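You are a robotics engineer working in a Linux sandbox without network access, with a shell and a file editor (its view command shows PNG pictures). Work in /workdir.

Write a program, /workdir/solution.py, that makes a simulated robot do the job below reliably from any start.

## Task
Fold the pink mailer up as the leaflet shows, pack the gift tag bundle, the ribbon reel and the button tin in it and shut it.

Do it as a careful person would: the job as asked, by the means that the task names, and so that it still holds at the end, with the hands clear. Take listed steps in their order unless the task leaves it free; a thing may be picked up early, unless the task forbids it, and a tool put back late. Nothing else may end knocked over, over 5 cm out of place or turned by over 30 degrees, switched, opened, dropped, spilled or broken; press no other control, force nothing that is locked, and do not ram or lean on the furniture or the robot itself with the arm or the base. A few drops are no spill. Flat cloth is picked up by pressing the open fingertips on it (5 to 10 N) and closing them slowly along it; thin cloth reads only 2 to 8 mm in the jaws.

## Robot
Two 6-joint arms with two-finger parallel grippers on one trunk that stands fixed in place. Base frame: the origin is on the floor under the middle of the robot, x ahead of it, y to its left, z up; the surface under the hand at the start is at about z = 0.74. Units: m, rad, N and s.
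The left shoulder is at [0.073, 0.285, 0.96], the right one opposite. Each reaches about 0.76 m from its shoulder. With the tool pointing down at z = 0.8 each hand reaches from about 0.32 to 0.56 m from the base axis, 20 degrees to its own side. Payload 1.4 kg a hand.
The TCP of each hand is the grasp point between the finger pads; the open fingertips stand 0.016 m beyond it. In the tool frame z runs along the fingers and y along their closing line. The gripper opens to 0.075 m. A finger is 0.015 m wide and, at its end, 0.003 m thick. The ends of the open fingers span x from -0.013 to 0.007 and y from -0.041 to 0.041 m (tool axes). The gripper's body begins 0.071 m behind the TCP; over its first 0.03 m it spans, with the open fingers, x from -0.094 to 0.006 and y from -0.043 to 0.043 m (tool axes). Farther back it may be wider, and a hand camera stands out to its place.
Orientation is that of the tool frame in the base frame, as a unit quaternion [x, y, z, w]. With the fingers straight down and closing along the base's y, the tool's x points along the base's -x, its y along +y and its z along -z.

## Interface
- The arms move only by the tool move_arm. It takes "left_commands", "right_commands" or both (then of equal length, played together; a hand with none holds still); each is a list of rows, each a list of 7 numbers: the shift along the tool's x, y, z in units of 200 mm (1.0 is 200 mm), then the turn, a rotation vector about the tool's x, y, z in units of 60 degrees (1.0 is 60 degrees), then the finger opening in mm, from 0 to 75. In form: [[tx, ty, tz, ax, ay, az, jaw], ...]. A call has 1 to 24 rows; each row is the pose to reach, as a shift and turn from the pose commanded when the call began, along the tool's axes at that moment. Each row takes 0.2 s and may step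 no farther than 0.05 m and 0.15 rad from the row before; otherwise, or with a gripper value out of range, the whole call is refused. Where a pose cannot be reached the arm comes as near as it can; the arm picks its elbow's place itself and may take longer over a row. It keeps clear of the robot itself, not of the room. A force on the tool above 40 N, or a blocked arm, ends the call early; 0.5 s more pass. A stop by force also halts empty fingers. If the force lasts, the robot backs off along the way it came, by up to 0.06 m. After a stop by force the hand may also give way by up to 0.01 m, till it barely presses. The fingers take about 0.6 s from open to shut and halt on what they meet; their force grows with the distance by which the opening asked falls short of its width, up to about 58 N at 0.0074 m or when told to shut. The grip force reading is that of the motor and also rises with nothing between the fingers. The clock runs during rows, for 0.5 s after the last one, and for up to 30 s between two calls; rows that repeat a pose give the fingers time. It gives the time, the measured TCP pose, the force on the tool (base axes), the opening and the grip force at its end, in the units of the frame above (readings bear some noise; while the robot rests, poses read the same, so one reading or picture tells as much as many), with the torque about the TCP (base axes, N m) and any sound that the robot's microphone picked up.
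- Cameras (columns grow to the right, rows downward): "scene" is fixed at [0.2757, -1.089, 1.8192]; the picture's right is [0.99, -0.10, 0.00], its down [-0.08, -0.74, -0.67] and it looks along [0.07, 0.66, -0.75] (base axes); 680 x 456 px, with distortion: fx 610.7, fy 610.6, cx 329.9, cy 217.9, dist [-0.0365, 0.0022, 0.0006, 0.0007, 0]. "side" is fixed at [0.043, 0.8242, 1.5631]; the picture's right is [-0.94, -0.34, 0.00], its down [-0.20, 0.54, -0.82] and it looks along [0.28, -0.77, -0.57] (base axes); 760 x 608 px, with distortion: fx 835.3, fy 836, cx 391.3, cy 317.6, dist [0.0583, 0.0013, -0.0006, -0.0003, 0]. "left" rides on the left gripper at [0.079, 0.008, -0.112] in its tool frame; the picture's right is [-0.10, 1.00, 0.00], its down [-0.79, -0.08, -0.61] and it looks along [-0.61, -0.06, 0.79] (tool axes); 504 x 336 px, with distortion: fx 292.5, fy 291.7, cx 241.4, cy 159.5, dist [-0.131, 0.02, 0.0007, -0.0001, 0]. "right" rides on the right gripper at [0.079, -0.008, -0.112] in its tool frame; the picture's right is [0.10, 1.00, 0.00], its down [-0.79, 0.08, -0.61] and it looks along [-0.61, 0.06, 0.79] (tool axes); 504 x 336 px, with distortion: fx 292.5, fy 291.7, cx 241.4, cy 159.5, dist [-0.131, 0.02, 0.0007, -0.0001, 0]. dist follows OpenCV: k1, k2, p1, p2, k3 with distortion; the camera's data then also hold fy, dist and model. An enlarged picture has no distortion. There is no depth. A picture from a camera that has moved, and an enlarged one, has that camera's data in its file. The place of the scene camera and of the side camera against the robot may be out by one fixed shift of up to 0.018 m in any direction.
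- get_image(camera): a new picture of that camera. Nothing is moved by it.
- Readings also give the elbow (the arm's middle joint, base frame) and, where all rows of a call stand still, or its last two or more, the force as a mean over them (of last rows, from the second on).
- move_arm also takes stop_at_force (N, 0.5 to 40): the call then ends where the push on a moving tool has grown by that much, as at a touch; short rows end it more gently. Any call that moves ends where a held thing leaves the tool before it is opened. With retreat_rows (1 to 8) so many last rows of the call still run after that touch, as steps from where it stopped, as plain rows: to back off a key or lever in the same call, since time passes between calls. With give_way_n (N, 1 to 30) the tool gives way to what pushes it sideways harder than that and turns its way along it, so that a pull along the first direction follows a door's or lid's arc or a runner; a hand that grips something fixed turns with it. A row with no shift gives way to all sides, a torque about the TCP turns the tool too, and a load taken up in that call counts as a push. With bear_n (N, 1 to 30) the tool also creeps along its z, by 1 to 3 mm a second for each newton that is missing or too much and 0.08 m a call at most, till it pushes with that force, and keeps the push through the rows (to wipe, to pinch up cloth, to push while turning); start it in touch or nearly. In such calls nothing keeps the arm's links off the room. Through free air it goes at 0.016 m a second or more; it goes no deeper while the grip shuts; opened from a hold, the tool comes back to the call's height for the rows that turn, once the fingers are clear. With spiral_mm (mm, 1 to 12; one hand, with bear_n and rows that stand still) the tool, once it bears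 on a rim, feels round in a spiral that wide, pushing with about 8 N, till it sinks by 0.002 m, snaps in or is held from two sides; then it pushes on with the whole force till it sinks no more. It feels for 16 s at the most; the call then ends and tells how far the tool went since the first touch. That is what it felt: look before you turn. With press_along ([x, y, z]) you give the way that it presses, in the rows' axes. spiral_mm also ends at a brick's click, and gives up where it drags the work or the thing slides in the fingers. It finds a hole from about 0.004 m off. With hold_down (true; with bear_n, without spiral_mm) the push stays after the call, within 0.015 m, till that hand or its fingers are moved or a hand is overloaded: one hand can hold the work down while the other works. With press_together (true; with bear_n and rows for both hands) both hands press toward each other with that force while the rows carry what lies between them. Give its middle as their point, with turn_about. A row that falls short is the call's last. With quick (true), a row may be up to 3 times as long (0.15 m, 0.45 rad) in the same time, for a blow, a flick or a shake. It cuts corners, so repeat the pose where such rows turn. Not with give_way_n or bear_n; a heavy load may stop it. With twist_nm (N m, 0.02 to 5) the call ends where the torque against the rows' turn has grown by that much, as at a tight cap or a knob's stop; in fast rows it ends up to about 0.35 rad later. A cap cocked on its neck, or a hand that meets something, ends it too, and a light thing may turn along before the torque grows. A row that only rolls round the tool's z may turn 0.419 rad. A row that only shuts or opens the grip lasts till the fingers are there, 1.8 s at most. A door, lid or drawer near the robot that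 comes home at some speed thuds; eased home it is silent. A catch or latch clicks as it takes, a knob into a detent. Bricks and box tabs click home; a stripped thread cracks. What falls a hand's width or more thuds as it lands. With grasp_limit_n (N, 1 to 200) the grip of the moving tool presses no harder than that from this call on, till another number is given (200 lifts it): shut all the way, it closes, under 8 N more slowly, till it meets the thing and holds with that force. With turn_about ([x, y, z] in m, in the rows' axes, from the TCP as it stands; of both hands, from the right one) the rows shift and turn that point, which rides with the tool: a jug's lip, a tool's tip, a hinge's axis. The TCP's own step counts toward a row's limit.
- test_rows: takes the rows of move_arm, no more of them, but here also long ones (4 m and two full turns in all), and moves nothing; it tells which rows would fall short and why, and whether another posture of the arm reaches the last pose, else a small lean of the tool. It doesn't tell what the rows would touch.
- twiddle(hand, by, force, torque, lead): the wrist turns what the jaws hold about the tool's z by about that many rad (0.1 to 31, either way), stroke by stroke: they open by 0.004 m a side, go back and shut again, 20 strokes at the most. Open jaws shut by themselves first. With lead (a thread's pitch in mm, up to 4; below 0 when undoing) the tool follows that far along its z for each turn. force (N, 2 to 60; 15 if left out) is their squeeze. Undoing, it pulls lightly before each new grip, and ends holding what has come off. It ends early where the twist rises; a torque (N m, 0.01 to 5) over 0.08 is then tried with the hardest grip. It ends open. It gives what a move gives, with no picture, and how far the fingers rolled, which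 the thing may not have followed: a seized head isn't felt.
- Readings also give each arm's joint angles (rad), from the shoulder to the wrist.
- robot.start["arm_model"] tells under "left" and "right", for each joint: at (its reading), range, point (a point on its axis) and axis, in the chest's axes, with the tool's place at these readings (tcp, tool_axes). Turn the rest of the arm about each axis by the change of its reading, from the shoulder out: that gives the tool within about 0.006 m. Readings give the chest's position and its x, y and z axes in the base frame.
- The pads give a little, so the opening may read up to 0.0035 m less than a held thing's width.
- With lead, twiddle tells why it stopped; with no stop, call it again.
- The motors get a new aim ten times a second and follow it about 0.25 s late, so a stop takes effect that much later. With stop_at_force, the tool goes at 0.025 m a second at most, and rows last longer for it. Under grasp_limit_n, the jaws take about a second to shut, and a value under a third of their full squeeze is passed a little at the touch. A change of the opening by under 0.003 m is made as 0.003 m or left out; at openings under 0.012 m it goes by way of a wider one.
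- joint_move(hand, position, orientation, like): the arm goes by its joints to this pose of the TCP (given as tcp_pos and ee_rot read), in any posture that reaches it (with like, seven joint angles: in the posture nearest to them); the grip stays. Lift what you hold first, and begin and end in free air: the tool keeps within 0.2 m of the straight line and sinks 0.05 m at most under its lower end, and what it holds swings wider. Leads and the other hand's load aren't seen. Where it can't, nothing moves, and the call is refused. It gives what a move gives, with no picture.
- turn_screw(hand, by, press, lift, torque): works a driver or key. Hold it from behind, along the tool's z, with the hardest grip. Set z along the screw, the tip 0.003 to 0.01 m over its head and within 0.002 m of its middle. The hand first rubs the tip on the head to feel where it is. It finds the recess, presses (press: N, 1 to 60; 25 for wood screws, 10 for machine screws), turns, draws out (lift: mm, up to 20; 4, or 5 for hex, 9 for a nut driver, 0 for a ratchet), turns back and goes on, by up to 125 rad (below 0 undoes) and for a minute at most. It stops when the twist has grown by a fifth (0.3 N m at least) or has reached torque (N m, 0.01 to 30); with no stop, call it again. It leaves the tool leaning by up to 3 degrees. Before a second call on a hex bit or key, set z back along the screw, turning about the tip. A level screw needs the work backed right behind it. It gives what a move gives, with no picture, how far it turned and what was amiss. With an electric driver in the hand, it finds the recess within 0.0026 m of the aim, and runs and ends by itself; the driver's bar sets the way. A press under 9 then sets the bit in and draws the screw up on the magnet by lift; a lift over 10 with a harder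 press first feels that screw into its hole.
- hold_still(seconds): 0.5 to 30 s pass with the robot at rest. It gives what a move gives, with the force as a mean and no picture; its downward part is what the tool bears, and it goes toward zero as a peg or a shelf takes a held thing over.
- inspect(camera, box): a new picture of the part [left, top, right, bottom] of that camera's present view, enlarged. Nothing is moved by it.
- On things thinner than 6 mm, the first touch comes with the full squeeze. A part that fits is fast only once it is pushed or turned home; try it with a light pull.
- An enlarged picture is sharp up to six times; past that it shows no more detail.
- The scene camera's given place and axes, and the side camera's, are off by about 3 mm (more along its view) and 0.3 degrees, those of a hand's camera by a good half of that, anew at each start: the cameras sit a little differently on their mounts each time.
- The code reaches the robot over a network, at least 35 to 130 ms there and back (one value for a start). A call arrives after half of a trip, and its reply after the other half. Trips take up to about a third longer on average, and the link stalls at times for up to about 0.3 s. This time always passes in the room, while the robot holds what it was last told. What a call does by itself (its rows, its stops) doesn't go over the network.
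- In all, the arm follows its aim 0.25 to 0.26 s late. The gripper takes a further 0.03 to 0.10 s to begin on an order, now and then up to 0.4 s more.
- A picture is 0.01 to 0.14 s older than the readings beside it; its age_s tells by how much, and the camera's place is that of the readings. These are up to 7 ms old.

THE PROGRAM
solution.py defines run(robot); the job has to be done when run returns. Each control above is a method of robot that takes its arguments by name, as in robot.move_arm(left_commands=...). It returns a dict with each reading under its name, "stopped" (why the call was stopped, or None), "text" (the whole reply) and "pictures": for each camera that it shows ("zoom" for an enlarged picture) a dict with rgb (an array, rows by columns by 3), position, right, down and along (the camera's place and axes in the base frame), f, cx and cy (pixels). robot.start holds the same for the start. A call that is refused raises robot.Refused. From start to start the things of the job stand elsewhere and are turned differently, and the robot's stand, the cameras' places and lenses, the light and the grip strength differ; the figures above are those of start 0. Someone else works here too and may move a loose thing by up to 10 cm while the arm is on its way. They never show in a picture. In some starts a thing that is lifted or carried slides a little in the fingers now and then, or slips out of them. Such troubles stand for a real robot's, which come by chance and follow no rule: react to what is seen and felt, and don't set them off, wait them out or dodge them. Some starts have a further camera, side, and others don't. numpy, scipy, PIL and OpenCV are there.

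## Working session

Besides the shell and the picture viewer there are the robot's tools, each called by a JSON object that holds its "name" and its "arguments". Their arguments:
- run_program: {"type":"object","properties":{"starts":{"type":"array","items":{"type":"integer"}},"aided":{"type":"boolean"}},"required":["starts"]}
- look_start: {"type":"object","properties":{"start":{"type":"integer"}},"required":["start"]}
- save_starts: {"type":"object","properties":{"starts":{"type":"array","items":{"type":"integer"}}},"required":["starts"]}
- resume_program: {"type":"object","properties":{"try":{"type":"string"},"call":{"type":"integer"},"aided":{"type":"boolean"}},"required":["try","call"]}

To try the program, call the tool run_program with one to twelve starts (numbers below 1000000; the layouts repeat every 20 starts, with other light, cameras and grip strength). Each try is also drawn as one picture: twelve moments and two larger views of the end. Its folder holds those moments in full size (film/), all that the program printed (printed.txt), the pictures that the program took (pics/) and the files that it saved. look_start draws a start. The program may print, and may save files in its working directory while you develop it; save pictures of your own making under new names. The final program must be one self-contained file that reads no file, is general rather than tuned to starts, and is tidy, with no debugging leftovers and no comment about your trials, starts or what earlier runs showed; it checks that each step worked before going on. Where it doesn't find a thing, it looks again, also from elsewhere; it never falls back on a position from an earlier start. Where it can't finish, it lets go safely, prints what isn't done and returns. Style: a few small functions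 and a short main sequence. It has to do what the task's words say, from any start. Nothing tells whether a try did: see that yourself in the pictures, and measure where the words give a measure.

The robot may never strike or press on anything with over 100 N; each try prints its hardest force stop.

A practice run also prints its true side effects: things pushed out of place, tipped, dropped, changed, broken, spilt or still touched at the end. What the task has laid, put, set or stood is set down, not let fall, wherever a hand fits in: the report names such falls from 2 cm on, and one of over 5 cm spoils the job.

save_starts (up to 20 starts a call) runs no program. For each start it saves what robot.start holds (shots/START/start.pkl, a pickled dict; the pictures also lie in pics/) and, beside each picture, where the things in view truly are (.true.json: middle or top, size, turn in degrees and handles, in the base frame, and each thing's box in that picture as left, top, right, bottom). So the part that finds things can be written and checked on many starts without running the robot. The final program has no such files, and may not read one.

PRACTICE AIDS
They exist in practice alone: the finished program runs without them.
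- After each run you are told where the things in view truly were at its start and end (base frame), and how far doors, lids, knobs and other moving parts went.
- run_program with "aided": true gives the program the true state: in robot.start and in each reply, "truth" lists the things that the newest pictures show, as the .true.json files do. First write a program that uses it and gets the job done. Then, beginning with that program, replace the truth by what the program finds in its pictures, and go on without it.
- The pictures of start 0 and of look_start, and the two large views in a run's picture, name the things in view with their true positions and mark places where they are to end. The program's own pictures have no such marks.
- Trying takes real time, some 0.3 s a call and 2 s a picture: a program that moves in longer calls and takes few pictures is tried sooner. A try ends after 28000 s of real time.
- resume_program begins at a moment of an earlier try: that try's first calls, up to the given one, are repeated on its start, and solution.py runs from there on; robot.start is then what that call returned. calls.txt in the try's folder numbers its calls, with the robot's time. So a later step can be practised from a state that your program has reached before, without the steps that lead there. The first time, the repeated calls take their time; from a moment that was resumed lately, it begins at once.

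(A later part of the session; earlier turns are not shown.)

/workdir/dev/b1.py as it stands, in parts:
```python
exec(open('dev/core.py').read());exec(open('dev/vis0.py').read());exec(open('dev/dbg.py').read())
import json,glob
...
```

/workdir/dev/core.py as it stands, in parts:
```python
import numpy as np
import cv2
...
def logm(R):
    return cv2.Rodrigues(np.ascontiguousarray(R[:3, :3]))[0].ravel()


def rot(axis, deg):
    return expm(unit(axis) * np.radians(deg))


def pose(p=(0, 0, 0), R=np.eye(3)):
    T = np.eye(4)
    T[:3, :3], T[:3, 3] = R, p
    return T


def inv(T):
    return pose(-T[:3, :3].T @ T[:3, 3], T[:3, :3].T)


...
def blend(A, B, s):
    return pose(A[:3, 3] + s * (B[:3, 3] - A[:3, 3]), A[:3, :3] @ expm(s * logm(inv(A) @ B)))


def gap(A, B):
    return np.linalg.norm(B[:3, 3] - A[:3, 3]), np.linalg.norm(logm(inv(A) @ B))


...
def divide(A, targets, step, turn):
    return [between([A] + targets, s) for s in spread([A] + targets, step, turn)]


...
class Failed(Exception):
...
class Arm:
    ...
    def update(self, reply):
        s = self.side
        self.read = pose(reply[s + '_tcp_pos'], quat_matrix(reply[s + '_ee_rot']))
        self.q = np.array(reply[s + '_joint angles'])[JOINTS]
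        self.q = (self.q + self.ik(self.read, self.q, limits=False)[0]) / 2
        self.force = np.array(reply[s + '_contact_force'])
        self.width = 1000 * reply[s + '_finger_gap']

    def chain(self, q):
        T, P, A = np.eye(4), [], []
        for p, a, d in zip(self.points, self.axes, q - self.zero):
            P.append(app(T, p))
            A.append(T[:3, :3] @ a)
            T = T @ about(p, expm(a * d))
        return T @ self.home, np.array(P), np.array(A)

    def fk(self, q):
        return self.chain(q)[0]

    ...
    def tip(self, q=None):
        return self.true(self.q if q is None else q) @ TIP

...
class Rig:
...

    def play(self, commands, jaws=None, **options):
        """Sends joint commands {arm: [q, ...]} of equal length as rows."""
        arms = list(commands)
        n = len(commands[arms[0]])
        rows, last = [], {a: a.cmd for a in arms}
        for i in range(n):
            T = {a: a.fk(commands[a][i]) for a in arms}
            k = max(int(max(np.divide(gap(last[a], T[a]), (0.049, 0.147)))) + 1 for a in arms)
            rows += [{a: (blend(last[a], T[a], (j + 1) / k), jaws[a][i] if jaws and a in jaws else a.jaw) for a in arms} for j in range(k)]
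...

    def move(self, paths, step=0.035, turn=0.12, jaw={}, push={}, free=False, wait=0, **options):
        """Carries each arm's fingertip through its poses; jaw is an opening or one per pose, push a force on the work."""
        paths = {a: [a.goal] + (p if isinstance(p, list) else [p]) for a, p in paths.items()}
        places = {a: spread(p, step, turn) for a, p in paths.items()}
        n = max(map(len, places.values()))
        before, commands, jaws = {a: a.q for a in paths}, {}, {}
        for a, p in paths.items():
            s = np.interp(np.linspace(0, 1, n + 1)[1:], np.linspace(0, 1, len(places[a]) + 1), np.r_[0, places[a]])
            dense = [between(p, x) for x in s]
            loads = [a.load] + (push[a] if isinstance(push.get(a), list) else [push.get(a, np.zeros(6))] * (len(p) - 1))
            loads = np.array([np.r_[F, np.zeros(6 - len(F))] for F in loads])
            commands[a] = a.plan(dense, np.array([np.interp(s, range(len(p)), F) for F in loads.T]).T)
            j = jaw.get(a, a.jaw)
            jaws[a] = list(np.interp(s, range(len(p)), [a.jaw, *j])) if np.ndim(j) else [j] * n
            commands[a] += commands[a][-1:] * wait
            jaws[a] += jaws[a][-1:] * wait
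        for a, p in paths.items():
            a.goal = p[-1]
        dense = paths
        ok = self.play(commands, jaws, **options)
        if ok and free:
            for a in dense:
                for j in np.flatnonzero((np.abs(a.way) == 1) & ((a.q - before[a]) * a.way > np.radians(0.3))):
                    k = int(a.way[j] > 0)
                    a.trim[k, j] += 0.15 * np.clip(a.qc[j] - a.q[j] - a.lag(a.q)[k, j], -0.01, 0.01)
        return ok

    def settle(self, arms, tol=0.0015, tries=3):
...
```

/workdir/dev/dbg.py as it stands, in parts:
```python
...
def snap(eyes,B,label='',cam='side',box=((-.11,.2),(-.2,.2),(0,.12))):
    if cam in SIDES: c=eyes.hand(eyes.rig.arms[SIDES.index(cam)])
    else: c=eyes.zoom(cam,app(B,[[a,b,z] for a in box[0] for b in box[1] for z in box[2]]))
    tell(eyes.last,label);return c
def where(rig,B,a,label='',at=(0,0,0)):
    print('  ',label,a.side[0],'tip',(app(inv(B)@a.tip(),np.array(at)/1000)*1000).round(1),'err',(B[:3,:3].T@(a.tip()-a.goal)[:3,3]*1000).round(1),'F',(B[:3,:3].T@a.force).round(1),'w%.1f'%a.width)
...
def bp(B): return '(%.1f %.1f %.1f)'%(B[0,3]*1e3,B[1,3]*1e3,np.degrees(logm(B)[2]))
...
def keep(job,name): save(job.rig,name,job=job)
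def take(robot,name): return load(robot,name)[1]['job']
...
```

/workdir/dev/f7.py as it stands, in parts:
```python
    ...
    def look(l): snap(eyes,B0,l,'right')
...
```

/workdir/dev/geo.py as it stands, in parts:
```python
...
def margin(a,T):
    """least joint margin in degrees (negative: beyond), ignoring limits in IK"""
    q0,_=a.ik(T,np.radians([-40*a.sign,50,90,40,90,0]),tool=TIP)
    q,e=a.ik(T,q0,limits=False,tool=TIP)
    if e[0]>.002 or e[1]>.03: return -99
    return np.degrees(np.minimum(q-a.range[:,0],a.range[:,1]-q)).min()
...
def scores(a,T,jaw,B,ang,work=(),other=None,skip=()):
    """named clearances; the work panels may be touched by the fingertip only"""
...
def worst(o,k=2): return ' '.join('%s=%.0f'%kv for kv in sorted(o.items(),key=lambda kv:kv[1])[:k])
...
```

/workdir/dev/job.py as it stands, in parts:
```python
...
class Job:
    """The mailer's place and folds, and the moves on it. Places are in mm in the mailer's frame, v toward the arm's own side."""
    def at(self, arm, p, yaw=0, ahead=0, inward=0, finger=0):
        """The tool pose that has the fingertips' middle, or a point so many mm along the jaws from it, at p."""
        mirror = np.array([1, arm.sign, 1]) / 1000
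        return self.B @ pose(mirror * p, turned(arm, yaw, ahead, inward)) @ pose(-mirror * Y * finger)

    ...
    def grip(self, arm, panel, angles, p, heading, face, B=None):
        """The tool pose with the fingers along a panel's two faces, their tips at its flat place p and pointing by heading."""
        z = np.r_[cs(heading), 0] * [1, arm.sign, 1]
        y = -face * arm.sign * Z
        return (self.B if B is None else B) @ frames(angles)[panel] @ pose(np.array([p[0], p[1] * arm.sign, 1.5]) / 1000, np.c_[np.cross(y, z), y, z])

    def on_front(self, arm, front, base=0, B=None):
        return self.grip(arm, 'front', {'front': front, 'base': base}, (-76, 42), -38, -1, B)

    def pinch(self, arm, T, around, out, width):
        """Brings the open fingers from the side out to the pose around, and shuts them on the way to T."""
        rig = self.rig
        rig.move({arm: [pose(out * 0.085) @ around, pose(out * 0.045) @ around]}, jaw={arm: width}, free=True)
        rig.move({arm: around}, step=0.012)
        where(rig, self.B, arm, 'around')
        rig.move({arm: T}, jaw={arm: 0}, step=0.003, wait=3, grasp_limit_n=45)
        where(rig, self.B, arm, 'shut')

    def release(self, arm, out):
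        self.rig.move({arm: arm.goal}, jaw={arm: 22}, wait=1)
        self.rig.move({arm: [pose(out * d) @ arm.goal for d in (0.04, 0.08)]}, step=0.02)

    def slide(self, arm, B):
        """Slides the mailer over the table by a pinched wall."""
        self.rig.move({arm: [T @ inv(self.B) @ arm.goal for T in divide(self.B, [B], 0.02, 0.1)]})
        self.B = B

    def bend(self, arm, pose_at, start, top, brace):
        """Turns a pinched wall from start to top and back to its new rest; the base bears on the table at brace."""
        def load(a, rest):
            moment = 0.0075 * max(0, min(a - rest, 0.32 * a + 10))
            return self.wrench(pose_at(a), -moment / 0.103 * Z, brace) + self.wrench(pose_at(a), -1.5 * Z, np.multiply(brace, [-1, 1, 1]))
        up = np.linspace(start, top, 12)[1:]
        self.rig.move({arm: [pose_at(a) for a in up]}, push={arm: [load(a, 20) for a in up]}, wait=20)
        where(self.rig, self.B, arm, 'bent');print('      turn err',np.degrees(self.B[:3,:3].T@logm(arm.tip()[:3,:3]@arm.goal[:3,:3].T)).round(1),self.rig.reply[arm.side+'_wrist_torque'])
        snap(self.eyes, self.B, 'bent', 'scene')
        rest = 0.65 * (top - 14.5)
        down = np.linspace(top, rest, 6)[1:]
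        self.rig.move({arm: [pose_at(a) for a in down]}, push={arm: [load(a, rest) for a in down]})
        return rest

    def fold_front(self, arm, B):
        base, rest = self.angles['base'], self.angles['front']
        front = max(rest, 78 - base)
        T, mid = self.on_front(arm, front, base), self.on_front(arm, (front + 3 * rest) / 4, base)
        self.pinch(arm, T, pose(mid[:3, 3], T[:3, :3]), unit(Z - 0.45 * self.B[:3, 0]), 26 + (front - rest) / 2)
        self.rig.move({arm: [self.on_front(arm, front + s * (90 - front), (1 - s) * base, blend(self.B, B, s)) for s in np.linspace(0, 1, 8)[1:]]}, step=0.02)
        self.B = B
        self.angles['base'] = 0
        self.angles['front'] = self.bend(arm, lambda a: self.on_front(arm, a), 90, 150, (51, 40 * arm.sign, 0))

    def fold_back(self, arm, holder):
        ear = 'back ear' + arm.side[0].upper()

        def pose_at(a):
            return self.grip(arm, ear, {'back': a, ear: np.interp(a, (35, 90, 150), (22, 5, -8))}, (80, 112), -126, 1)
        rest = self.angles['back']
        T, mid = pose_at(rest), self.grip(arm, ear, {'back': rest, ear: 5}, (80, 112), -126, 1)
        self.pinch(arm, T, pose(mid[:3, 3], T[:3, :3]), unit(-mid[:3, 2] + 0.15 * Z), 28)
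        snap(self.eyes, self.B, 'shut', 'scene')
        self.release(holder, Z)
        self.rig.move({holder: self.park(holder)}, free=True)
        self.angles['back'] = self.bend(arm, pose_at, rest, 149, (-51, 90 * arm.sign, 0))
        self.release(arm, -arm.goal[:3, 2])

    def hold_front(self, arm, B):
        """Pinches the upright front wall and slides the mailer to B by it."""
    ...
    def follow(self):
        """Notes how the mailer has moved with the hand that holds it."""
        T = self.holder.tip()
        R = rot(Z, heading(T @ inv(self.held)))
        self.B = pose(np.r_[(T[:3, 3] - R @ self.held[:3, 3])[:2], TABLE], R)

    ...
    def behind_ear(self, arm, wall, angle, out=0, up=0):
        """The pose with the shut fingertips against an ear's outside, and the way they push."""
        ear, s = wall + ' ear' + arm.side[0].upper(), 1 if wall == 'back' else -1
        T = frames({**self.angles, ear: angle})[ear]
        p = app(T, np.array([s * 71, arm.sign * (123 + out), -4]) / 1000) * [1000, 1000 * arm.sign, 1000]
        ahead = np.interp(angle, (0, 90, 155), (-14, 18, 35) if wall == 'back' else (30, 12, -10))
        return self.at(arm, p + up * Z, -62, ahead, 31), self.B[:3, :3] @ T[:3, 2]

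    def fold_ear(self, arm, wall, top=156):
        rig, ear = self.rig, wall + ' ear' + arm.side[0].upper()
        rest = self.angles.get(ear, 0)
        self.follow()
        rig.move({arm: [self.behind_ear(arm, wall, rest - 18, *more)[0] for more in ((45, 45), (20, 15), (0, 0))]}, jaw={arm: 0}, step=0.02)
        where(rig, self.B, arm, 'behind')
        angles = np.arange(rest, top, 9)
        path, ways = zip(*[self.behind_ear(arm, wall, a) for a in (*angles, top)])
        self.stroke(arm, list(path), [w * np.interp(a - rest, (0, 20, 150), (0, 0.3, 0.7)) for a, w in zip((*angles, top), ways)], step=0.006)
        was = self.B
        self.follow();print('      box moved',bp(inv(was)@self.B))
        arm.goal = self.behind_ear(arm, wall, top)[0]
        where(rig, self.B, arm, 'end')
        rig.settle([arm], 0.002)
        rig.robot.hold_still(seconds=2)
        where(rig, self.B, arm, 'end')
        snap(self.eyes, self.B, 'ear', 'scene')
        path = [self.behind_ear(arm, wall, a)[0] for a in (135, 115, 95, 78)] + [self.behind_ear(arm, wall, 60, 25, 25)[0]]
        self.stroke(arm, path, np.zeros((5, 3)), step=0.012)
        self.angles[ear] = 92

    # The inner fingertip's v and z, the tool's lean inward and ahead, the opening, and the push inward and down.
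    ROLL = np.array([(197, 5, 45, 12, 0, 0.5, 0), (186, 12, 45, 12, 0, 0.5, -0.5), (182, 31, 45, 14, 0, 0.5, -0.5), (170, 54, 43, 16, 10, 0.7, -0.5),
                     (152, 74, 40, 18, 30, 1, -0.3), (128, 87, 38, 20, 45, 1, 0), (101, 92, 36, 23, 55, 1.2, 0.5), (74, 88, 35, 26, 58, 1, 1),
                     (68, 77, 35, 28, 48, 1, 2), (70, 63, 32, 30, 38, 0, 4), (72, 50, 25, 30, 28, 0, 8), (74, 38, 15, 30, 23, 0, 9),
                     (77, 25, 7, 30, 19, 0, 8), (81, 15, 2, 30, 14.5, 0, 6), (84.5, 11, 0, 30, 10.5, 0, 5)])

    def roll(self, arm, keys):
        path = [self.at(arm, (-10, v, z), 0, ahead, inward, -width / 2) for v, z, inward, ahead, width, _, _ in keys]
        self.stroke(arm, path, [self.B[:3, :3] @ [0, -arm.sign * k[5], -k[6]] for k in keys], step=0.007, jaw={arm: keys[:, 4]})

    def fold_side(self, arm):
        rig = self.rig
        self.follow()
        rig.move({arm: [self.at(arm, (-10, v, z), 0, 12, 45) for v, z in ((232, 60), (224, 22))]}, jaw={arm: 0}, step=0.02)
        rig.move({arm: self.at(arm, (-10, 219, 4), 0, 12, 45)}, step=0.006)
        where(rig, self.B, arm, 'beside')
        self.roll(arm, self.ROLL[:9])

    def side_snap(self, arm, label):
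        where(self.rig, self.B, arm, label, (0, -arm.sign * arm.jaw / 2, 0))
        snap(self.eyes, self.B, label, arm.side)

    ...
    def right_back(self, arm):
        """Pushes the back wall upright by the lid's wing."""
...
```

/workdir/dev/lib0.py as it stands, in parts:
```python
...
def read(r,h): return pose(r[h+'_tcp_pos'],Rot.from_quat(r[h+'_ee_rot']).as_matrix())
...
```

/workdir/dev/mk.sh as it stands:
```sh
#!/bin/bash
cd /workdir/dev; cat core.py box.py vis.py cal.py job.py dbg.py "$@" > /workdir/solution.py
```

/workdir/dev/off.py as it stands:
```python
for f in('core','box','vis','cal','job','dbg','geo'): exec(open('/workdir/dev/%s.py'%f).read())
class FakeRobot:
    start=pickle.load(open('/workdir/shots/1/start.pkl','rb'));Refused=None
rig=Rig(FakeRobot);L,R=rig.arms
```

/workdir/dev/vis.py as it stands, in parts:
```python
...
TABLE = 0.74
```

```bash
cd /workdir
cat > /tmp/o3.py <<'E'
exec(open('/workdir/dev/off.py').read())
import itertools
job=Job();res=[]
for x,y,psi in itertools.product((.38,.41,.44,.47),(-.09,-.05,-.01,.03),(-10,-4,2,8,14)):
    B=pose([x,y,TABLE],rot(Z,psi))
    m=[margin(L,job.grip(L,'back earL',{'back':a,'back earL':np.interp(a,(35,90,150),(22,5,-8))},(80,112),-126,1,B)) for a in(35,160)]
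    res.append((round(min(m)),x,y,psi,np.round(m)))
res.sort(key=lambda r:-r[0])
for r in res[:14]: print(r)
res=[]
for x,y,psi in itertools.product((.35,.38,.41,.44),(-.06,0,.06),(-10,-16,-22,-28,-34)):
    B=pose([x,y,TABLE],rot(Z,psi))
    m=[margin(R,job.on_front(R,a,0,B)) for a in(90,156)]
    res.append((round(min(m)),x,y,psi,np.round(m)))
res.sort(key=lambda r:-r[0])
for r in res[:24]: print(r)
E
python3 /tmp/o3.py
```

```text
(2, 0.47, -0.09, 14, array([34.,  2.]))
(-1, 0.44, -0.09, 8, array([26., -1.]))
(-3, 0.41, -0.09, 2, array([15., -3.]))
(-3, 0.47, -0.05, 14, array([31., -3.]))
(-4, 0.44, -0.09, 14, array([34., -4.]))
(-5, 0.38, -0.09, -4, array([ 4., -5.]))
(-5, 0.38, 0.03, -4, array([-4., -5.]))
(-5, 0.44, -0.05, 8, array([22., -5.]))
(-6, 0.47, -0.01, 14, array([24., -6.]))
(-7, 0.41, -0.09, 8, array([34., -7.]))
(-7, 0.41, -0.05, 2, array([12., -7.]))
(-8, 0.38, -0.05, -4, array([ 4., -8.]))
(-8, 0.38, -0.01, -4, array([ 1., -8.]))
(-8, 0.41, 0.03, 2, array([ 1., -8.]))
(22, 0.35, -0.06, -22, array([24., 22.]))
(22, 0.35, 0.06, -34, array([46., 22.]))
(20, 0.35, 0, -16, array([34., 20.]))
(20, 0.38, 0.06, -34, array([51., 20.]))
(20, 0.41, -0.06, -28, array([36., 20.]))
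(19, 0.35, -0.06, -28, array([24., 19.]))
(19, 0.38, -0.06, -28, array([29., 19.]))
(19, 0.41, 0, -22, array([45., 19.]))
(19, 0.41, 0.06, -34, array([56., 19.]))
(19, 0.44, 0.06, -34, array([62., 19.]))
(18, 0.35, 0, -22, array([33., 18.]))
(18, 0.35, 0, -34, array([34., 18.]))
(18, 0.35, 0.06, -28, array([45., 18.]))
(18, 0.38, 0, -22, array([39., 18.]))
(18, 0.38, 0.06, -16, array([50., 18.]))
(18, 0.38, 0.06, -28, array([50., 18.]))
(18, 0.44, -0.06, -34, array([41., 18.]))
(17, 0.35, -0.06, -34, array([24., 17.]))
(17, 0.35, 0, -28, array([33., 17.]))
(17, 0.35, 0.06, -10, array([46., 17.]))
(17, 0.35, 0.06, -16, array([45., 17.]))
(17, 0.35, 0.06, -22, array([45., 17.]))
(17, 0.38, -0.06, -22, array([31., 17.]))
(17, 0.38, -0.06, -34, array([29., 17.]))
```

```bash
cd /workdir; cat > /tmp/o3.py <<'E'
exec(open('/workdir/dev/off.py').read())
import itertools
job=Job();res=[]
E=lambda a:np.interp(a,(35,90,130,158),(22,3,-12,-36))
for x,y,psi in itertools.product((.38,.41,.44,.47),(-.09,-.05,-.01,.03),(-10,-4,2,8,14)):
    B=pose([x,y,TABLE],rot(Z,psi))
    m=[margin(L,job.grip(L,'back earL',{'back':a,'back earL':E(a)},(80,112),-126,1,B)) for a in(35,130,160)]
    res.append((round(min(m)),x,y,psi,np.round(m)))
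res.sort(key=lambda r:-r[0])
for r in res[:24]: print(r)
B=pose([.41,-.01,TABLE],rot(Z,2));ang={'front':86,'front earL':-10,'innerL':14}
for a in(39,60,90,120,140,150,160):
    e=E(a);T=job.grip(L,'back earL',{'back':a,'back earL':e},(80,112),-126,1,B)
    print(a,worst(scores(L,T,3,B,{**ang,'back':a,'back earL':e},skip=['back earL']),5))
E
python3 /tmp/o3.py
```

```text
(26, 0.38, -0.09, 14, array([35., 29., 26.]))
(23, 0.41, -0.09, 14, array([35., 35., 23.]))
(22, 0.38, -0.05, 14, array([34., 24., 22.]))
(21, 0.44, -0.09, 14, array([34., 42., 21.]))
(19, 0.41, -0.05, 14, array([34., 30., 19.]))
(19, 0.47, -0.09, 14, array([34., 49., 19.]))
(17, 0.38, -0.01, 14, array([34., 20., 17.]))
(17, 0.44, -0.05, 14, array([34., 37., 17.]))
(15, 0.41, -0.01, 14, array([34., 27., 15.]))
(15, 0.47, -0.05, 14, array([31., 44., 15.]))
(12, 0.44, -0.01, 14, array([34., 34., 12.]))
(11, 0.38, 0.03, 14, array([34., 18., 11.]))
(11, 0.47, -0.01, 14, array([24., 41., 11.]))
(9, 0.41, 0.03, 14, array([34., 25.,  9.]))
(7, 0.44, 0.03, 14, array([27., 32.,  7.]))
(6, 0.47, 0.03, 14, array([16., 36.,  6.]))
(-99, 0.47, 0.03, -10, array([-99.,   0., -99.]))
(-100, 0.44, 0.03, -10, array([ -99.,    1., -100.]))
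(-101, 0.41, 0.03, -10, array([ -99.,    2., -101.]))
(-102, 0.38, 0.03, -10, array([ -99.,    3., -102.]))
(-106, 0.47, -0.01, -10, array([ -99.,    9., -106.]))
(-107, 0.44, -0.01, -10, array([ -99.,   10., -107.]))
(-107, 0.47, 0.03, -4, array([ -99.,   10., -107.]))
(-108, 0.41, -0.01, -10, array([ -99.,   11., -108.]))
39 wingL:finger=-6 leaf=7 back:finger=15 J4=16 outerL:finger=23
60 wingL:finger=-6 back:finger=15 table=18 outerL:finger=22 lid:finger=26
90 wingL:finger=-1 table=5 back:finger=15 outerL:finger=23 lid:finger=26
120 wingL:finger=-4 back:finger=15 table=17 outerL:finger=20 lid:finger=26
140 wingL:finger=-6 back:finger=15 J6=18 outerL:finger=18 lid:finger=25
150 ik=-111
160 ik=-107
```

```bash
cd /workdir; python3 - <<'E'
s=open('dev/job.py').read()
s=s.replace("np.interp(a, (35, 90, 150), (22, 5, -8))","np.interp(a, (35, 90, 130, 158), (22, 3, -12, -36))")
s=s.replace("self.bend(arm, pose_at, rest, 149,","self.bend(arm, pose_at, rest, 158,")
s=s.replace("90, 150, (51, 40","90, 156, (51, 40")
s=s.replace("wait=3, grasp_limit_n=45)","wait=3, grasp_limit_n=200)")
s=s.replace("rest = 0.65 * (top - 14.5)","rest = 0.57 * top")
s=s.replace("np.array([s * 71, arm.sign","np.array([s * 62, arm.sign")
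open('dev/job.py','w').write(s)
E
cat > dev/g5.py <<'E'
def run(robot):
    job=take(robot,'a2');rig=job.rig;L,R=rig.arms
    job.fold_front(R,pose([.385,.01,TABLE],rot(Z,-22)))
    job.slide(R,pose([.40,-.02,TABLE],rot(Z,17)))
    job.look([L])
    keep(job,'a3')
    job.fold_back(L,R)
    job.look([L,R]);snap(job.eyes,job.B,'rest','scene')
    keep(job,'a4')
E
dev/mk.sh g5.py
```

```text
(no output)
```

{"name": "resume_program", "arguments": {"try": "039_start13", "call": 79, "aided": true}}

```text
start 13: the program ran to its end; ended at 186 s after 26 calls; force stops 0; side effects: none; picture: runs/047_start13/film.png
truly, at the start (base frame, m): pink mailer middle [0.382, 0.0, 0.741], turned -118.0 degrees; gift tag bundle middle [0.508, 0.306, 0.748], turned 60.0 degrees; pink mailer inside top [0.386, -0.002, 0.743], turned -118.0 degrees; ribbon reel middle [0.377, -0.276, 0.748], turned -35.0 degrees; button tin middle [0.462, -0.257, 0.748], turned 83.0 degrees; pink mailer front wall middle [0.314, 0.037, 0.741], turned to 0.0 degrees (shut 90.0, open 0.0); pink mailer left front ear middle [0.368, 0.135, 0.741], turned to -0.0 degrees (shut 90.0, open 0.0); pink mailer right inner wall middle [0.297, -0.158, 0.741], turned to 0.0 degrees (shut 90.0, open 0.0); pink mailer right back ear middle [0.397, -0.135, 0.741], turned to 0.0 degrees (shut 90.0, open 0.0); pink mailer right wall top middle [0.311, -0.132, 0.741], turned to 0.0 degrees (shut 90.0, open 0.0); pink mailer left outer wall middle [0.439, 0.105, 0.741], turned to -0.0 degrees (shut 90.0, open 0.0); pink mailer right lid wing middle [0.471, -0.163, 0.741], turned to 0.0 degrees (shut 90.0, open 0.0); pink mailer right outer wall middle [0.325, -0.106, 0.741], turned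 to -0.0 degrees (shut 90.0, open 0.0); pink mailer left wall top middle [0.453, 0.132, 0.741], turned to -0.0 degrees (shut 90.0, open 0.0); pink mailer right front ear middle [0.262, -0.063, 0.741], turned to -0.0 degrees (shut 90.0, open 0.0); pink mailer left inner wall middle [0.467, 0.157, 0.741], turned to 0.0 degrees (shut 90.0, open 0.0)
truly, at the end (base frame, m): pink mailer middle [0.407, -0.017, 0.741], turned -66.0 degrees; gift tag bundle middle [0.508, 0.306, 0.748], turned 60.0 degrees; pink mailer inside top [0.41, -0.016, 0.743], turned -66.0 degrees; ribbon reel middle [0.377, -0.276, 0.748], turned -35.0 degrees; button tin middle [0.462, -0.257, 0.748], turned 83.0 degrees; pink mailer left lid wing middle [0.424, 0.101, 0.844], turned to -3.1 degrees (shut 90.0, open 0.0); pink mailer left back ear middle [0.413, 0.108, 0.766], turned to -7.4 degrees (shut 90.0, open 0.0); pink mailer left inner wall middle [0.334, 0.145, 0.75], turned to 14.3 degrees (shut 90.0, open 0.0); pink mailer left wall top middle [0.345, 0.119, 0.742], turned to 1.2 degrees (shut 90.0, open 0.0); pink mailer left outer wall middle [0.357, 0.092, 0.742], turned to 0.6 degrees (shut 90.0, open 0.0); pink mailer left front ear middle [0.308, 0.061, 0.766], turned to -13.5 degrees (shut 90.0, open 0.0); pink mailer lid middle [0.464, 0.009, 0.844], turned to -0.2 degrees (shut 90.0, open 0.0); pink mailer back wall middle [0.456, 0.005, 0.768], turned to 83.6 degrees (shut 90.0, open 0.0); pink mailer tuck flap middle [0.472, 0.012, 0.916], turned to -0.0 degrees (shut 90.0, open 0.0); pink mailer right front ear middle [0.399, -0.143, 0.766], turned to -13.5 degrees (shut 90.0, open 0.0); pink mailer front wall middle [0.358, -0.039, 0.768], turned to 86.1 degrees (shut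 90.0, open 0.0)
truly, parts that move: pink mailer front wall turns from 90 (shut) to 0 (open) degrees: 0 at the start, 0 to 149.5 on the way, 86.1 at the end; pink mailer left front ear turns from 90 (shut) to 0 (open) degrees: -0 at the start, -31.1 to 0.1 on the way, -13.5 at the end; pink mailer right inner wall turns from 90 (shut) to 0 (open) degrees: 0 at the start, 0 to 14.5 on the way, 12.4 at the end; pink mailer right back ear turns from 90 (shut) to 0 (open) degrees: 0 at the start, 0 to 0.8 on the way, 0.8 at the end; pink mailer right wall top turns from 90 (shut) to 0 (open) degrees: 0 at the start, -1.2 to 1.1 on the way, -1.2 at the end; pink mailer left outer wall turns from 90 (shut) to 0 (open) degrees: -0 at the start, -0 to 2.9 on the way, 0.6 at the end; pink mailer right lid wing turns from 90 (shut) to 0 (open) degrees: 0 at the start, 0 to 0.7 on the way, 0.7 at the end; pink mailer right outer wall turns from 90 (shut) to 0 (open) degrees: -0 at the start, -0 to 2.2 on the way, 1 at the end
   around r tip [-44.4 -39.3  87.1] err [-2.2  2.7  1.3] F [-0.5  1.9  4.2] w38.9
   shut r tip [-33.  -35.6  95.8] err [1.7 6.4 7. ] F [-5.5 -2.   1.3] w2.4
   bent r tip [-24.6 -37.2  22.6] err [ 4.1  4.8 11.1] F [-1.   2.2  9.2] w2.4
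      turn err [ 1.3  0.8 -0.8] [-0.35, -0.17, 0.16]
[bent] box (382.6 9.1 -22.0) tilt 7 z 8 Lfrea=-31 Lin=14 Lto=1 Rbaea=1 Rfrea=-31 Rin=13 Rou=1 Rto=-1 ba=20 fr=150
[look] box (398.0 -20.0 17.0) tilt 1 z 3 Lfrea=-14 Lin=14 Rbaea=1 Rfrea=-14 Rin=12 Rto=-1 ba=30 fr=87
     fit-true (0.8 1.8 0.0) moved (3.0 1.6 0.0) tipfix [[0.5, -0.4, 1.9]] [271 400]
CHECKPOINT a3 call 89
   around l tip [ 73.2 110.5  14.8] err [-1.9 -1.4 -2.7] F [ 5.6 -0.6 -0.7] w27.9
   shut l tip [ 70.7 108.9  24.6] err [-1.2 -1.5  1.5] F [ 9.1 -1.6 -3.9] w2.0
[shut] box (393.0 -18.0 17.0) tilt 2 z 4 Lbaea=20 Lin=14 Lliwi=12 Lto=1 Rfrea=-14 Rou=1 Rto=-1 ba=30 fr=87 li=3
   bent l tip [26.6 95.7 34.9] err [ -3.  -12.1  10.7] F [-0.8 -0.8 10.5] w2.6
      turn err [-3.5  0.3 -1.2] [-0.45, 0.73, 0.13]
[bent] box (388.5 -29.1 10.0) tilt 8 z 8 Lbaea=-29 Lfrea=-14 Lin=14 Lliwi=-17 Lou=2 Lto=1 Rliwi=1 ba=145 fr=86
[look] box (407.0 -17.0 24.0) tilt 0 z 1 Lbaea=-7 Lfrea=-14 Lin=14 Lliwi=-3 Lto=1 Rfrea=-14 ba=84 fr=86
     fit-true (-1.8 -1.3 0.4) moved (7.0 -3.1 7.4) tipfix [[-1.9, -1.8, 0.8], [2.2, 2.9, 1.2]] [426 589]
[rest] box (407.0 -17.0 24.0) tilt 0 z 1 Lbaea=-7 Lfrea=-14 Lin=14 Lliwi=-3 Lto=1 Rfrea=-14 ba=84 fr=86
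CHECKPOINT a4 call 105
```

```bash
cd /workdir; python3 - <<'E'
s=open('dev/job.py').read()
s=s.replace("""        snap(self.eyes, self.B, 'bent', 'scene')
""","""        self.rig.move({arm: arm.goal}, push={arm: arm.load - np.r_[3 * Z, 0, 0, 0]})
        self.rig.robot.hold_still(seconds=15)
        snap(self.eyes, self.B, 'bent', 'scene')
""")
open('dev/job.py','w').write(s)
E
cat > dev/g5.py <<'E'
def run(robot):
    job=take(robot,'a3');rig=job.rig;L,R=rig.arms
    job.fold_back(L,R)
    job.look([L,R]);snap(job.eyes,job.B,'rest','scene')
    keep(job,'a4')
E
dev/mk.sh g5.py
```

```text
(no output)
```

{"name": "resume_program", "arguments": {"try": "047_start13", "call": 89, "aided": true}}

```text
start 13: the program ran to its end; ended at 202 s after 18 calls; force stops 0; side effects: none; picture: runs/048_start13/film.png
truly, at the start (base frame, m): pink mailer middle [0.382, 0.0, 0.741], turned -118.0 degrees; gift tag bundle middle [0.508, 0.306, 0.748], turned 60.0 degrees; pink mailer inside top [0.386, -0.002, 0.743], turned -118.0 degrees; ribbon reel middle [0.377, -0.276, 0.748], turned -35.0 degrees; button tin middle [0.462, -0.257, 0.748], turned 83.0 degrees; pink mailer front wall middle [0.314, 0.037, 0.741], turned to 0.0 degrees (shut 90.0, open 0.0); pink mailer left front ear middle [0.368, 0.135, 0.741], turned to -0.0 degrees (shut 90.0, open 0.0); pink mailer right inner wall middle [0.297, -0.158, 0.741], turned to 0.0 degrees (shut 90.0, open 0.0); pink mailer right back ear middle [0.397, -0.135, 0.741], turned to 0.0 degrees (shut 90.0, open 0.0); pink mailer right wall top middle [0.311, -0.132, 0.741], turned to 0.0 degrees (shut 90.0, open 0.0); pink mailer left outer wall middle [0.439, 0.105, 0.741], turned to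 -0.0 degrees (shut 90.0, open 0.0); pink mailer right lid wing middle [0.471, -0.163, 0.741], turned to 0.0 degrees (shut 90.0, open 0.0); pink mailer right outer wall middle [0.325, -0.106, 0.741], turned to -0.0 degrees (shut 90.0, open 0.0); pink mailer left wall top middle [0.453, 0.132, 0.741], turned to -0.0 degrees (shut 90.0, open 0.0); pink mailer right front ear middle [0.262, -0.063, 0.741], turned to -0.0 degrees (shut 90.0, open 0.0); pink mailer left inner wall middle [0.467, 0.157, 0.741], turned to 0.0 degrees (shut 90.0, open 0.0)
truly, at the end (base frame, m): pink mailer middle [0.407, -0.019, 0.742], turned -67.0 degrees; gift tag bundle middle [0.508, 0.306, 0.748], turned 60.0 degrees; pink mailer inside top [0.411, -0.017, 0.743], turned -67.0 degrees; ribbon reel middle [0.377, -0.276, 0.748], turned -35.0 degrees; button tin middle [0.462, -0.257, 0.748], turned 83.0 degrees; pink mailer left lid wing middle [0.418, 0.096, 0.845], turned to -7.7 degrees (shut 90.0, open 0.0); pink mailer left back ear middle [0.414, 0.106, 0.767], turned to -9.3 degrees (shut 90.0, open 0.0); pink mailer left inner wall middle [0.337, 0.145, 0.75], turned to 14.3 degrees (shut 90.0, open 0.0); pink mailer left wall top middle [0.348, 0.119, 0.742], turned to 1.2 degrees (shut 90.0, open 0.0); pink mailer left outer wall middle [0.36, 0.092, 0.742], turned to 0.7 degrees (shut 90.0, open 0.0); pink mailer left front ear middle [0.31, 0.061, 0.766], turned to -13.5 degrees (shut 90.0, open 0.0); pink mailer lid middle [0.455, 0.002, 0.845], turned to 0.4 degrees (shut 90.0, open 0.0); pink mailer back wall middle [0.455, 0.002, 0.768], turned to 89.1 degrees (shut 90.0, open 0.0); pink mailer right front ear middle [0.397, -0.144, 0.766], turned to -13.5 degrees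 (shut 90.0, open 0.0); pink mailer tuck flap middle [0.456, 0.002, 0.917], turned to -0.0 degrees (shut 90.0, open 0.0); pink mailer front wall middle [0.358, -0.04, 0.768], turned to 86.3 degrees (shut 90.0, open 0.0)
truly, parts that move: pink mailer front wall turns from 90 (shut) to 0 (open) degrees: 0 at the start, 0 to 149.5 on the way, 86.3 at the end; pink mailer left front ear turns from 90 (shut) to 0 (open) degrees: -0 at the start, -31.1 to 0.1 on the way, -13.5 at the end; pink mailer right inner wall turns from 90 (shut) to 0 (open) degrees: 0 at the start, 0 to 14.5 on the way, 12.4 at the end; pink mailer right back ear turns from 90 (shut) to 0 (open) degrees: 0 at the start, 0 to 0.8 on the way, 0.8 at the end; pink mailer right wall top turns from 90 (shut) to 0 (open) degrees: 0 at the start, -1.2 to 1.1 on the way, -1.2 at the end; pink mailer left outer wall turns from 90 (shut) to 0 (open) degrees: -0 at the start, -0 to 3.9 on the way, 0.7 at the end; pink mailer right lid wing turns from 90 (shut) to 0 (open) degrees: 0 at the start, 0 to 0.7 on the way, 0.7 at the end; pink mailer right outer wall turns from 90 (shut) to 0 (open) degrees: -0 at the start, -0 to 2.2 on the way, 0.8 at the end
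   around l tip [ 73.3 111.4  14.4] err [-1.8 -0.5 -3.2] F [ 7.4 -0.9 -1.5] w27.9
   shut l tip [ 71.2 107.9  23.3] err [-0.8 -2.5  0.2] F [10.  -1.6 -4.5] w2.0
[shut] box (394.0 -20.0 17.0) tilt 1 z 3 Lbaea=20 Lin=14 Lliwi=11 Lto=1 Rfrea=-14 Rto=-1 ba=30 fr=87 li=4
   bent l tip [26.8 96.8 33.9] err [ -2.7 -11.    9.7] F [-1.   0.  12.6] w2.6
      turn err [-3.4  0.3 -0.9] [-0.47, 0.82, 0.09]
[bent] box (392.9 -25.0 13.0) tilt 4 z 9 Lbaea=-36 Lfrea=-14 Lin=14 Lliwi=-23 Lou=4 Lto=1 Rfrea=-14 ba=150 fr=86
[look] box (407.0 -19.0 23.0) tilt 0 z 2 Lbaea=-9 Lfrea=-14 Lin=14 Lliwi=-8 Lou=1 Lto=1 Rfrea=-14 ba=89 fr=86
     fit-true (-1.4 -0.9 0.3) moved (6.7 -4.6 6.3) tipfix [[-1.9, -1.8, 1.3], [2.0, 2.8, 1.5]] [402 580]
[rest] box (407.0 -19.0 23.0) tilt 0 z 2 Lbaea=-9 Lfrea=-14 Lin=14 Lliwi=-8 Lou=1 Lto=1 Rfrea=-14 ba=89 fr=86
CHECKPOINT a4 call 107
```

```bash
cd /workdir
python3 - <<'E'
s=open('dev/core.py').read()
a=s.index("    def play(");b=s.index("    def move(")
s=s[:a]+'''    def play(self, commands, jaws={}, carry=False, **options):
        """Sends joint commands {arm: [q, ...]} of equal length as rows. False: a touch or a slip ended it early."""
        arms = list(commands)
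        todo = [{a: (a.fk(q[i]), jaws[a][i] if a in jaws else a.jaw) for a, q in commands.items()} for i in range(len(commands[arms[0]]))]
        while todo:
            rows, last = [], {a: a.cmd for a in arms}
            for i, aim in enumerate(todo):
                k = max(int(max(np.divide(gap(last[a], aim[a][0]), (0.049, 0.147)))) + 1 for a in arms)
                if len(rows) + k > 24:
                    break
                rows += [(i, {a: (blend(last[a], aim[a][0], (j + 1) / k), aim[a][1]) for a in arms}) for j in range(k)]
                last = {a: aim[a][0] for a in arms}
            self.reply = self.robot.move_arm(**{a.side + '_commands': [a.row(*r[a]) for _, r in rows] for a in arms}, **options)
            if 'click' in self.reply['text'] or 'thud' in self.reply['text']: print('   HEARD', [(k, v) for k, v in self.reply.items() if k not in ('text', 'truth') and ('sound' in k or 'click' in str(v)[:200])])
            for a in self.arms:
                a.update(self.reply)
            stop = self.reply['stopped'] or next((k for k in self.reply if 'out of reach' in k), None)
            done = min(int(re.search(r'row (\\d+)', stop + ' row 99')[1]), len(rows)) if stop else len(rows)
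            for a in arms:
                a.cmd, a.jaw = rows[done - 1][1][a]
                a.qc = commands[a][-1]
            todo = todo[rows[done - 1][0] + 1:]
            if stop:
                print('STOP', stop)
                for a in arms:
                    a.cmd, a.qc = a.read.copy(), a.q.copy()
                if carry or 'left the tool' not in stop:
                    for a in arms:
                        a.goal, a.load = a.tip(), np.zeros(6)
                    if 'stop_at_force' in options or 'left the tool' in stop:
                        return False
                    raise Failed('a move was cut short')
                if not todo:
                    return self.play({a: q[-1:] for a, q in commands.items()}, **options)
        for a in arms:
            a.qc = commands[a][-1]
        return True

'''+s[b:]
s=s.replace('''    def chain(self, q):''','''    def row(self, T, jaw):
        D = inv(self.cmd) @ T
        return [float(x) for x in (*D[:3, 3] / 0.2, *logm(D) / np.radians(60), np.clip(jaw, 0, 75))]

    def chain(self, q):''')
s=s.replace("import numpy as np","import re\nimport numpy as np",1)
open('dev/core.py','w').write(s)
s=open('dev/job.py').read()
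s=s.replace("""(70, 63, 32, 30, 38, 0, 4), (72, 50, 25, 30, 28, 0, 8), (74, 38, 15, 30, 23, 0, 9),
                     (77, 25, 7, 30, 19, 0, 8), (81, 15, 2, 30, 14.5, 0, 6), (84.5, 11, 0, 30, 10.5, 0, 5)])""","""(70, 63, 32, 30, 38, 0, 4), (72, 50, 25, 30, 28, 0, 6), (74, 38, 15, 30, 23, 0, 5),
                     (77, 26, 7, 30, 19, 0, 4), (81, 18, 2, 30, 14.5, 0, 3), (84.5, 14, 0, 30, 10.5, 0, 3)])""")
s=s.replace("top=156","top=162")
s=s.replace("        snap(self.eyes, self.B, 'ear', 'scene')\n","")
s=s.replace("""        where(rig, self.B, arm, 'end')
        rig.settle([arm], 0.002)
        rig.robot.hold_still(seconds=2)""","""        rig.settle([arm], 0.002)
        rig.robot.hold_still(seconds=3)""")
s=s.replace("self.follow();print('      box moved',bp(inv(was)@self.B))","self.follow()").replace("        was = self.B\n","")
open('dev/job.py','w').write(s)
E
cat > dev/g7.py <<'E'
def run(robot):
    job=take(robot,'a4');rig=job.rig;L,R=rig.arms
    rig.move({L:job.at(L,(20,230,110),60,0,35)},free=True)
    job.hold_front(R,pose([.42,0,TABLE]))
    for a,o in((L,R),(R,L)):
        rig.move({a:job.at(a,(-40,190,90),20,10,30)},free=True)
        rig.move({a:job.at(a,(-60,180,80),-62,20,31)},free=True)
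        job.look([a])
        job.held=inv(job.B)@o.tip()
        job.fold_ear(a,'front')
        job.fold_ear(a,'back')
        rig.move({a:job.at(a,(-30,190,80),-40,15,31)},free=True)
        if a is L:
            rig.move({L:job.at(L,(-50,150,120),60,0,35)},free=True)
            job.release(R,Z)
            rig.move({R:job.at(R,(-50,170,110),20,10,30)},free=True)
            job.look([L,R])
            job.hold_front(L,pose([.42,0,TABLE]))
    job.look([R])
    keep(job,'a6')
    job.right_back(R)
    job.fold_side(R);arm=R
    keep(job,'a6c')
    for i in range(9,15):
        job.roll(R,job.ROLL[i:i+1]);job.side_snap(arm,str(i))
    rig.move({arm:arm.goal},push={arm:-3*Z},jaw={arm:0},wait=4,grasp_limit_n=20);job.side_snap(arm,'hard')
    rig.move({arm:arm.goal},jaw={arm:28},wait=2);job.side_snap(arm,'open')
E
dev/mk.sh g7.py
```

```text
(no output)
```

{"name": "resume_program", "arguments": {"try": "048_start13", "call": 107, "aided": true}}

```text
start 13: the program ran to its end; ended at 337 s after 75 calls; force stops 0; side effects: mailer front is still touched; mailer right inner is still touched; picture: runs/049_start13/film.png
truly, at the start (base frame, m): pink mailer middle [0.382, 0.0, 0.741], turned -118.0 degrees; gift tag bundle middle [0.508, 0.306, 0.748], turned 60.0 degrees; pink mailer inside top [0.386, -0.002, 0.743], turned -118.0 degrees; ribbon reel middle [0.377, -0.276, 0.748], turned -35.0 degrees; button tin middle [0.462, -0.257, 0.748], turned 83.0 degrees; pink mailer front wall middle [0.314, 0.037, 0.741], turned to 0.0 degrees (shut 90.0, open 0.0); pink mailer left front ear middle [0.368, 0.135, 0.741], turned to -0.0 degrees (shut 90.0, open 0.0); pink mailer right inner wall middle [0.297, -0.158, 0.741],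 turned to 0.0 degrees (shut 90.0, open 0.0); pink mailer right back ear middle [0.397, -0.135, 0.741], turned to 0.0 degrees (shut 90.0, open 0.0); pink mailer right wall top middle [0.311, -0.132, 0.741], turned to 0.0 degrees (shut 90.0, open 0.0); pink mailer left outer wall middle [0.439, 0.105, 0.741], turned to -0.0 degrees (shut 90.0, open 0.0); pink mailer right lid wing middle [0.471, -0.163, 0.741], turned to 0.0 degrees (shut 90.0, open 0.0); pink mailer right outer wall middle [0.325, -0.106, 0.741], turned to -0.0 degrees (shut 90.0, open 0.0); pink mailer left wall top middle [0.453, 0.132, 0.741], turned to -0.0 degrees (shut 90.0, open 0.0); pink mailer right front ear middle [0.262, -0.063, 0.741], turned to -0.0 degrees (shut 90.0, open 0.0); pink mailer left inner wall middle [0.467, 0.157, 0.741], turned to 0.0 degrees (shut 90.0, open 0.0)
truly, at the end (base frame, m): pink mailer middle [0.419, 0.003, 0.742], turned -90.0 degrees; gift tag bundle middle [0.508, 0.306, 0.748], turned 60.0 degrees; pink mailer inside top [0.423, 0.003, 0.743], turned -90.0 degrees; ribbon reel middle [0.377, -0.276, 0.748], turned -35.0 degrees; button tin middle [0.462, -0.257, 0.748], turned 83.0 degrees; pink mailer right front ear middle [0.39, -0.087, 0.767], turned to 89.4 degrees (shut 90.0, open 0.0); pink mailer right inner wall middle [0.419, -0.075, 0.77], turned to 61.2 degrees (shut 90.0, open 0.0); pink mailer right outer wall middle [0.419, -0.091, 0.768], turned to 88.9 degrees (shut 90.0, open 0.0); pink mailer right wall top middle [0.419, -0.088, 0.794], turned to 98.1 degrees (shut 90.0, open 0.0); pink mailer left front ear middle [0.389, 0.091, 0.767], turned to 95.4 degrees (shut 90.0, open 0.0); pink mailer right back ear middle [0.449, -0.087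, 0.767], turned to 89.3 degrees (shut 90.0, open 0.0); pink mailer front wall middle [0.367, 0.003, 0.768], turned to 89.9 degrees (shut 90.0, open 0.0); pink mailer left back ear middle [0.449, 0.093, 0.767], turned to 89.9 degrees (shut 90.0, open 0.0); pink mailer left outer wall middle [0.418, 0.123, 0.742], turned to 0.5 degrees (shut 90.0, open 0.0); pink mailer right lid wing middle [0.473, -0.098, 0.845], turned to 1.4 degrees (shut 90.0, open 0.0); pink mailer back wall middle [0.471, 0.003, 0.768], turned to 88.0 degrees (shut 90.0, open 0.0)
truly, parts that move: pink mailer front wall turns from 90 (shut) to 0 (open) degrees: 0 at the start, 0 to 92.3 on the way, 89.9 at the end; pink mailer left front ear turns from 90 (shut) to 0 (open) degrees: -0 at the start, -13.5 to 161.8 on the way, 95.4 at the end; pink mailer right inner wall turns from 90 (shut) to 0 (open) degrees: 0 at the start, 0 to 62 on the way, 61.2 at the end; pink mailer right back ear turns from 90 (shut) to 0 (open) degrees: 0 at the start, -20.8 to 154.3 on the way, 89.3 at the end; pink mailer right wall top turns from 90 (shut) to 0 (open) degrees: 0 at the start, -1.2 to 98.4 on the way, 98.1 at the end; pink mailer left outer wall turns from 90 (shut) to 0 (open) degrees: -0 at the start, -0 to 3.9 on the way, 0.5 at the end; pink mailer right lid wing turns from 90 (shut) to 0 (open) degrees: 0 at the start, 0 to 3.4 on the way, 1.4 at the end; pink mailer right outer wall turns from 90 (shut) to 0 (open) degrees: -0 at the start, -0 to 90.5 on the way, 88.9 at the end
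F [ 1.2 -2.1  2.4] w0.0
   behind r tip [  79.9 -111.4    6.1] err [ 2.   0.9 -1. ] F [12.5  0.9 -3.7] w0.0
   end r tip [ 36.6 -61.1  15. ] err [-1.7 -0.8  0. ] F [-4.5 -2.   4.7] w0.0
[look] box (417.0 1.0 0.0) tilt 0 z 1 Lbaea=90 Lfrea=96 Lin=14 Lto=1 Rfrea=94 Rin=12 Rto=-1 ba=80 fr=90
     fit-true (0.6 0.3 -0.3) moved (-1.6 1.1 0.9) tipfix [[-0.6, 0.6, 1.1]] [134 180]
CHECKPOINT a6 call 157
   behind r tip [ 80.6 -99.8  75.7] err [-2.9  0.2 -3.3] F [10.9 -1.8 -4. ] w0.0
   righted r tip [  52.7 -101.    86.2] err [ 5.4 -1.   0.9] F [ 9.8 -1.6 -3.1] w0.0
[righted] box (417.0 1.0 0.0) tilt 2 z 3 Lbaea=90 Lfrea=96 Rbaea=90 Rfrea=94 Rliwi=3 Rto=-1 ba=93 fr=92 li=1
   righted r tip [  43.  -178.8   86.1] err [0.  1.2 1. ] F [ 8.1 -2.  -3.2] w0.0
[righted] box (417.0 1.0 0.0) tilt 0 z 1 Lbaea=90 Lfrea=96 Lto=1 Rbaea=90 Rin=12 Rliwi=1 Rto=-1 ba=90 fr=90
   beside r tip [  -7.3 -218.1    7.7] err [2.7 0.9 3.7] F [ 0.5 -1.7  3.4] w0.0
CHECKPOINT a6c call 166
   9 r tip [-10.9 -67.6  67.6] err [-0.8  2.6  4.2] F [ 2.  -1.1  6.8] w38.5
[9] box (418.0 3.0 0.0) tilt 0 z 2 Lbaea=90 Lfrea=95 Rbaea=90 Rfrea=94 Rin=39 Rliwi=1 Rou=90 Rto=40 ba=88 fr=90
   10 r tip [-11.9 -73.1  48.3] err [-2.1 -1.1 -1.8] F [-3.9 -2.   4.1] w27.9
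[10] box (418.0 2.0 0.0) tilt 0 z 2 Lbaea=90 Lfrea=95 Rbaea=90 Rfrea=94 Rin=39 Rliwi=1 Rou=87 Rto=88 ba=88 fr=90
   11 r tip [-11.9 -73.5  38.5] err [-2.   0.5  0.3] F [-3.9 -2.7  5.5] w23.1
[11] box (418.0 2.0 0.0) tilt 0 z 2 Lbaea=90 Lfrea=95 Rbaea=89 Rfrea=89 Rin=49 Rliwi=1 Rou=89 Rto=98 ba=88 fr=90
   12 r tip [-10.8 -76.2  32.3] err [-0.9  0.8  6.2] F [-6.5 -5.  10.3] w18.7
[12] box (417.0 2.0 0.0) tilt 0 z 2 Lbaea=90 Lfrea=95 Rbaea=89 Rfrea=89 Rin=61 Rliwi=1 Rou=89 Rto=98 ba=88 fr=90
   13 r tip [ -9.8 -78.2  31.1] err [ 0.2  2.8 12.9] F [-8.2 -8.5 12.9] w18.0
[13] box (417.0 2.0 0.0) tilt 0 z 2 Lbaea=90 Lfrea=95 Rbaea=89 Rfrea=89 Rin=61 Rliwi=1 Rou=89 Rto=98 ba=88 fr=90
   14 r tip [ -7.3 -78.3  31. ] err [ 2.7  6.2 16.8] F [-8.5 -9.4 17.2] w17.6
[14] box (419.0 4.0 0.0) tilt 0 z 1 Lbaea=90 Lfrea=95 Rbaea=89 Rfrea=89 Rin=62 Rliwi=1 Rou=89 Rto=98 ba=88 fr=90
   hard r tip [ -7.1 -84.   30.5] err [ 2.9  5.7 16.5] F [-7.7 -5.2 17.1] w18.3
[hard] box (419.0 4.0 0.0) tilt 0 z 1 Lbaea=90 Lfrea=95 Rbaea=89 Rfrea=89 Rin=62 Rliwi=1 Rou=89 Rto=98 ba=88 fr=90
   open r tip [ -6.4 -68.3  17.8] err [3.7 7.5 3.4] F [-2.9 -0.6  3.9] w28.4
[open] box (419.0 3.0 0.0) tilt 0 z 2 Lbaea=90 Lfrea=95 Rbaea=89 Rfrea=89 Rin=61 Rliwi=1 Rou=89 Rto=98 ba=88 fr=90
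```

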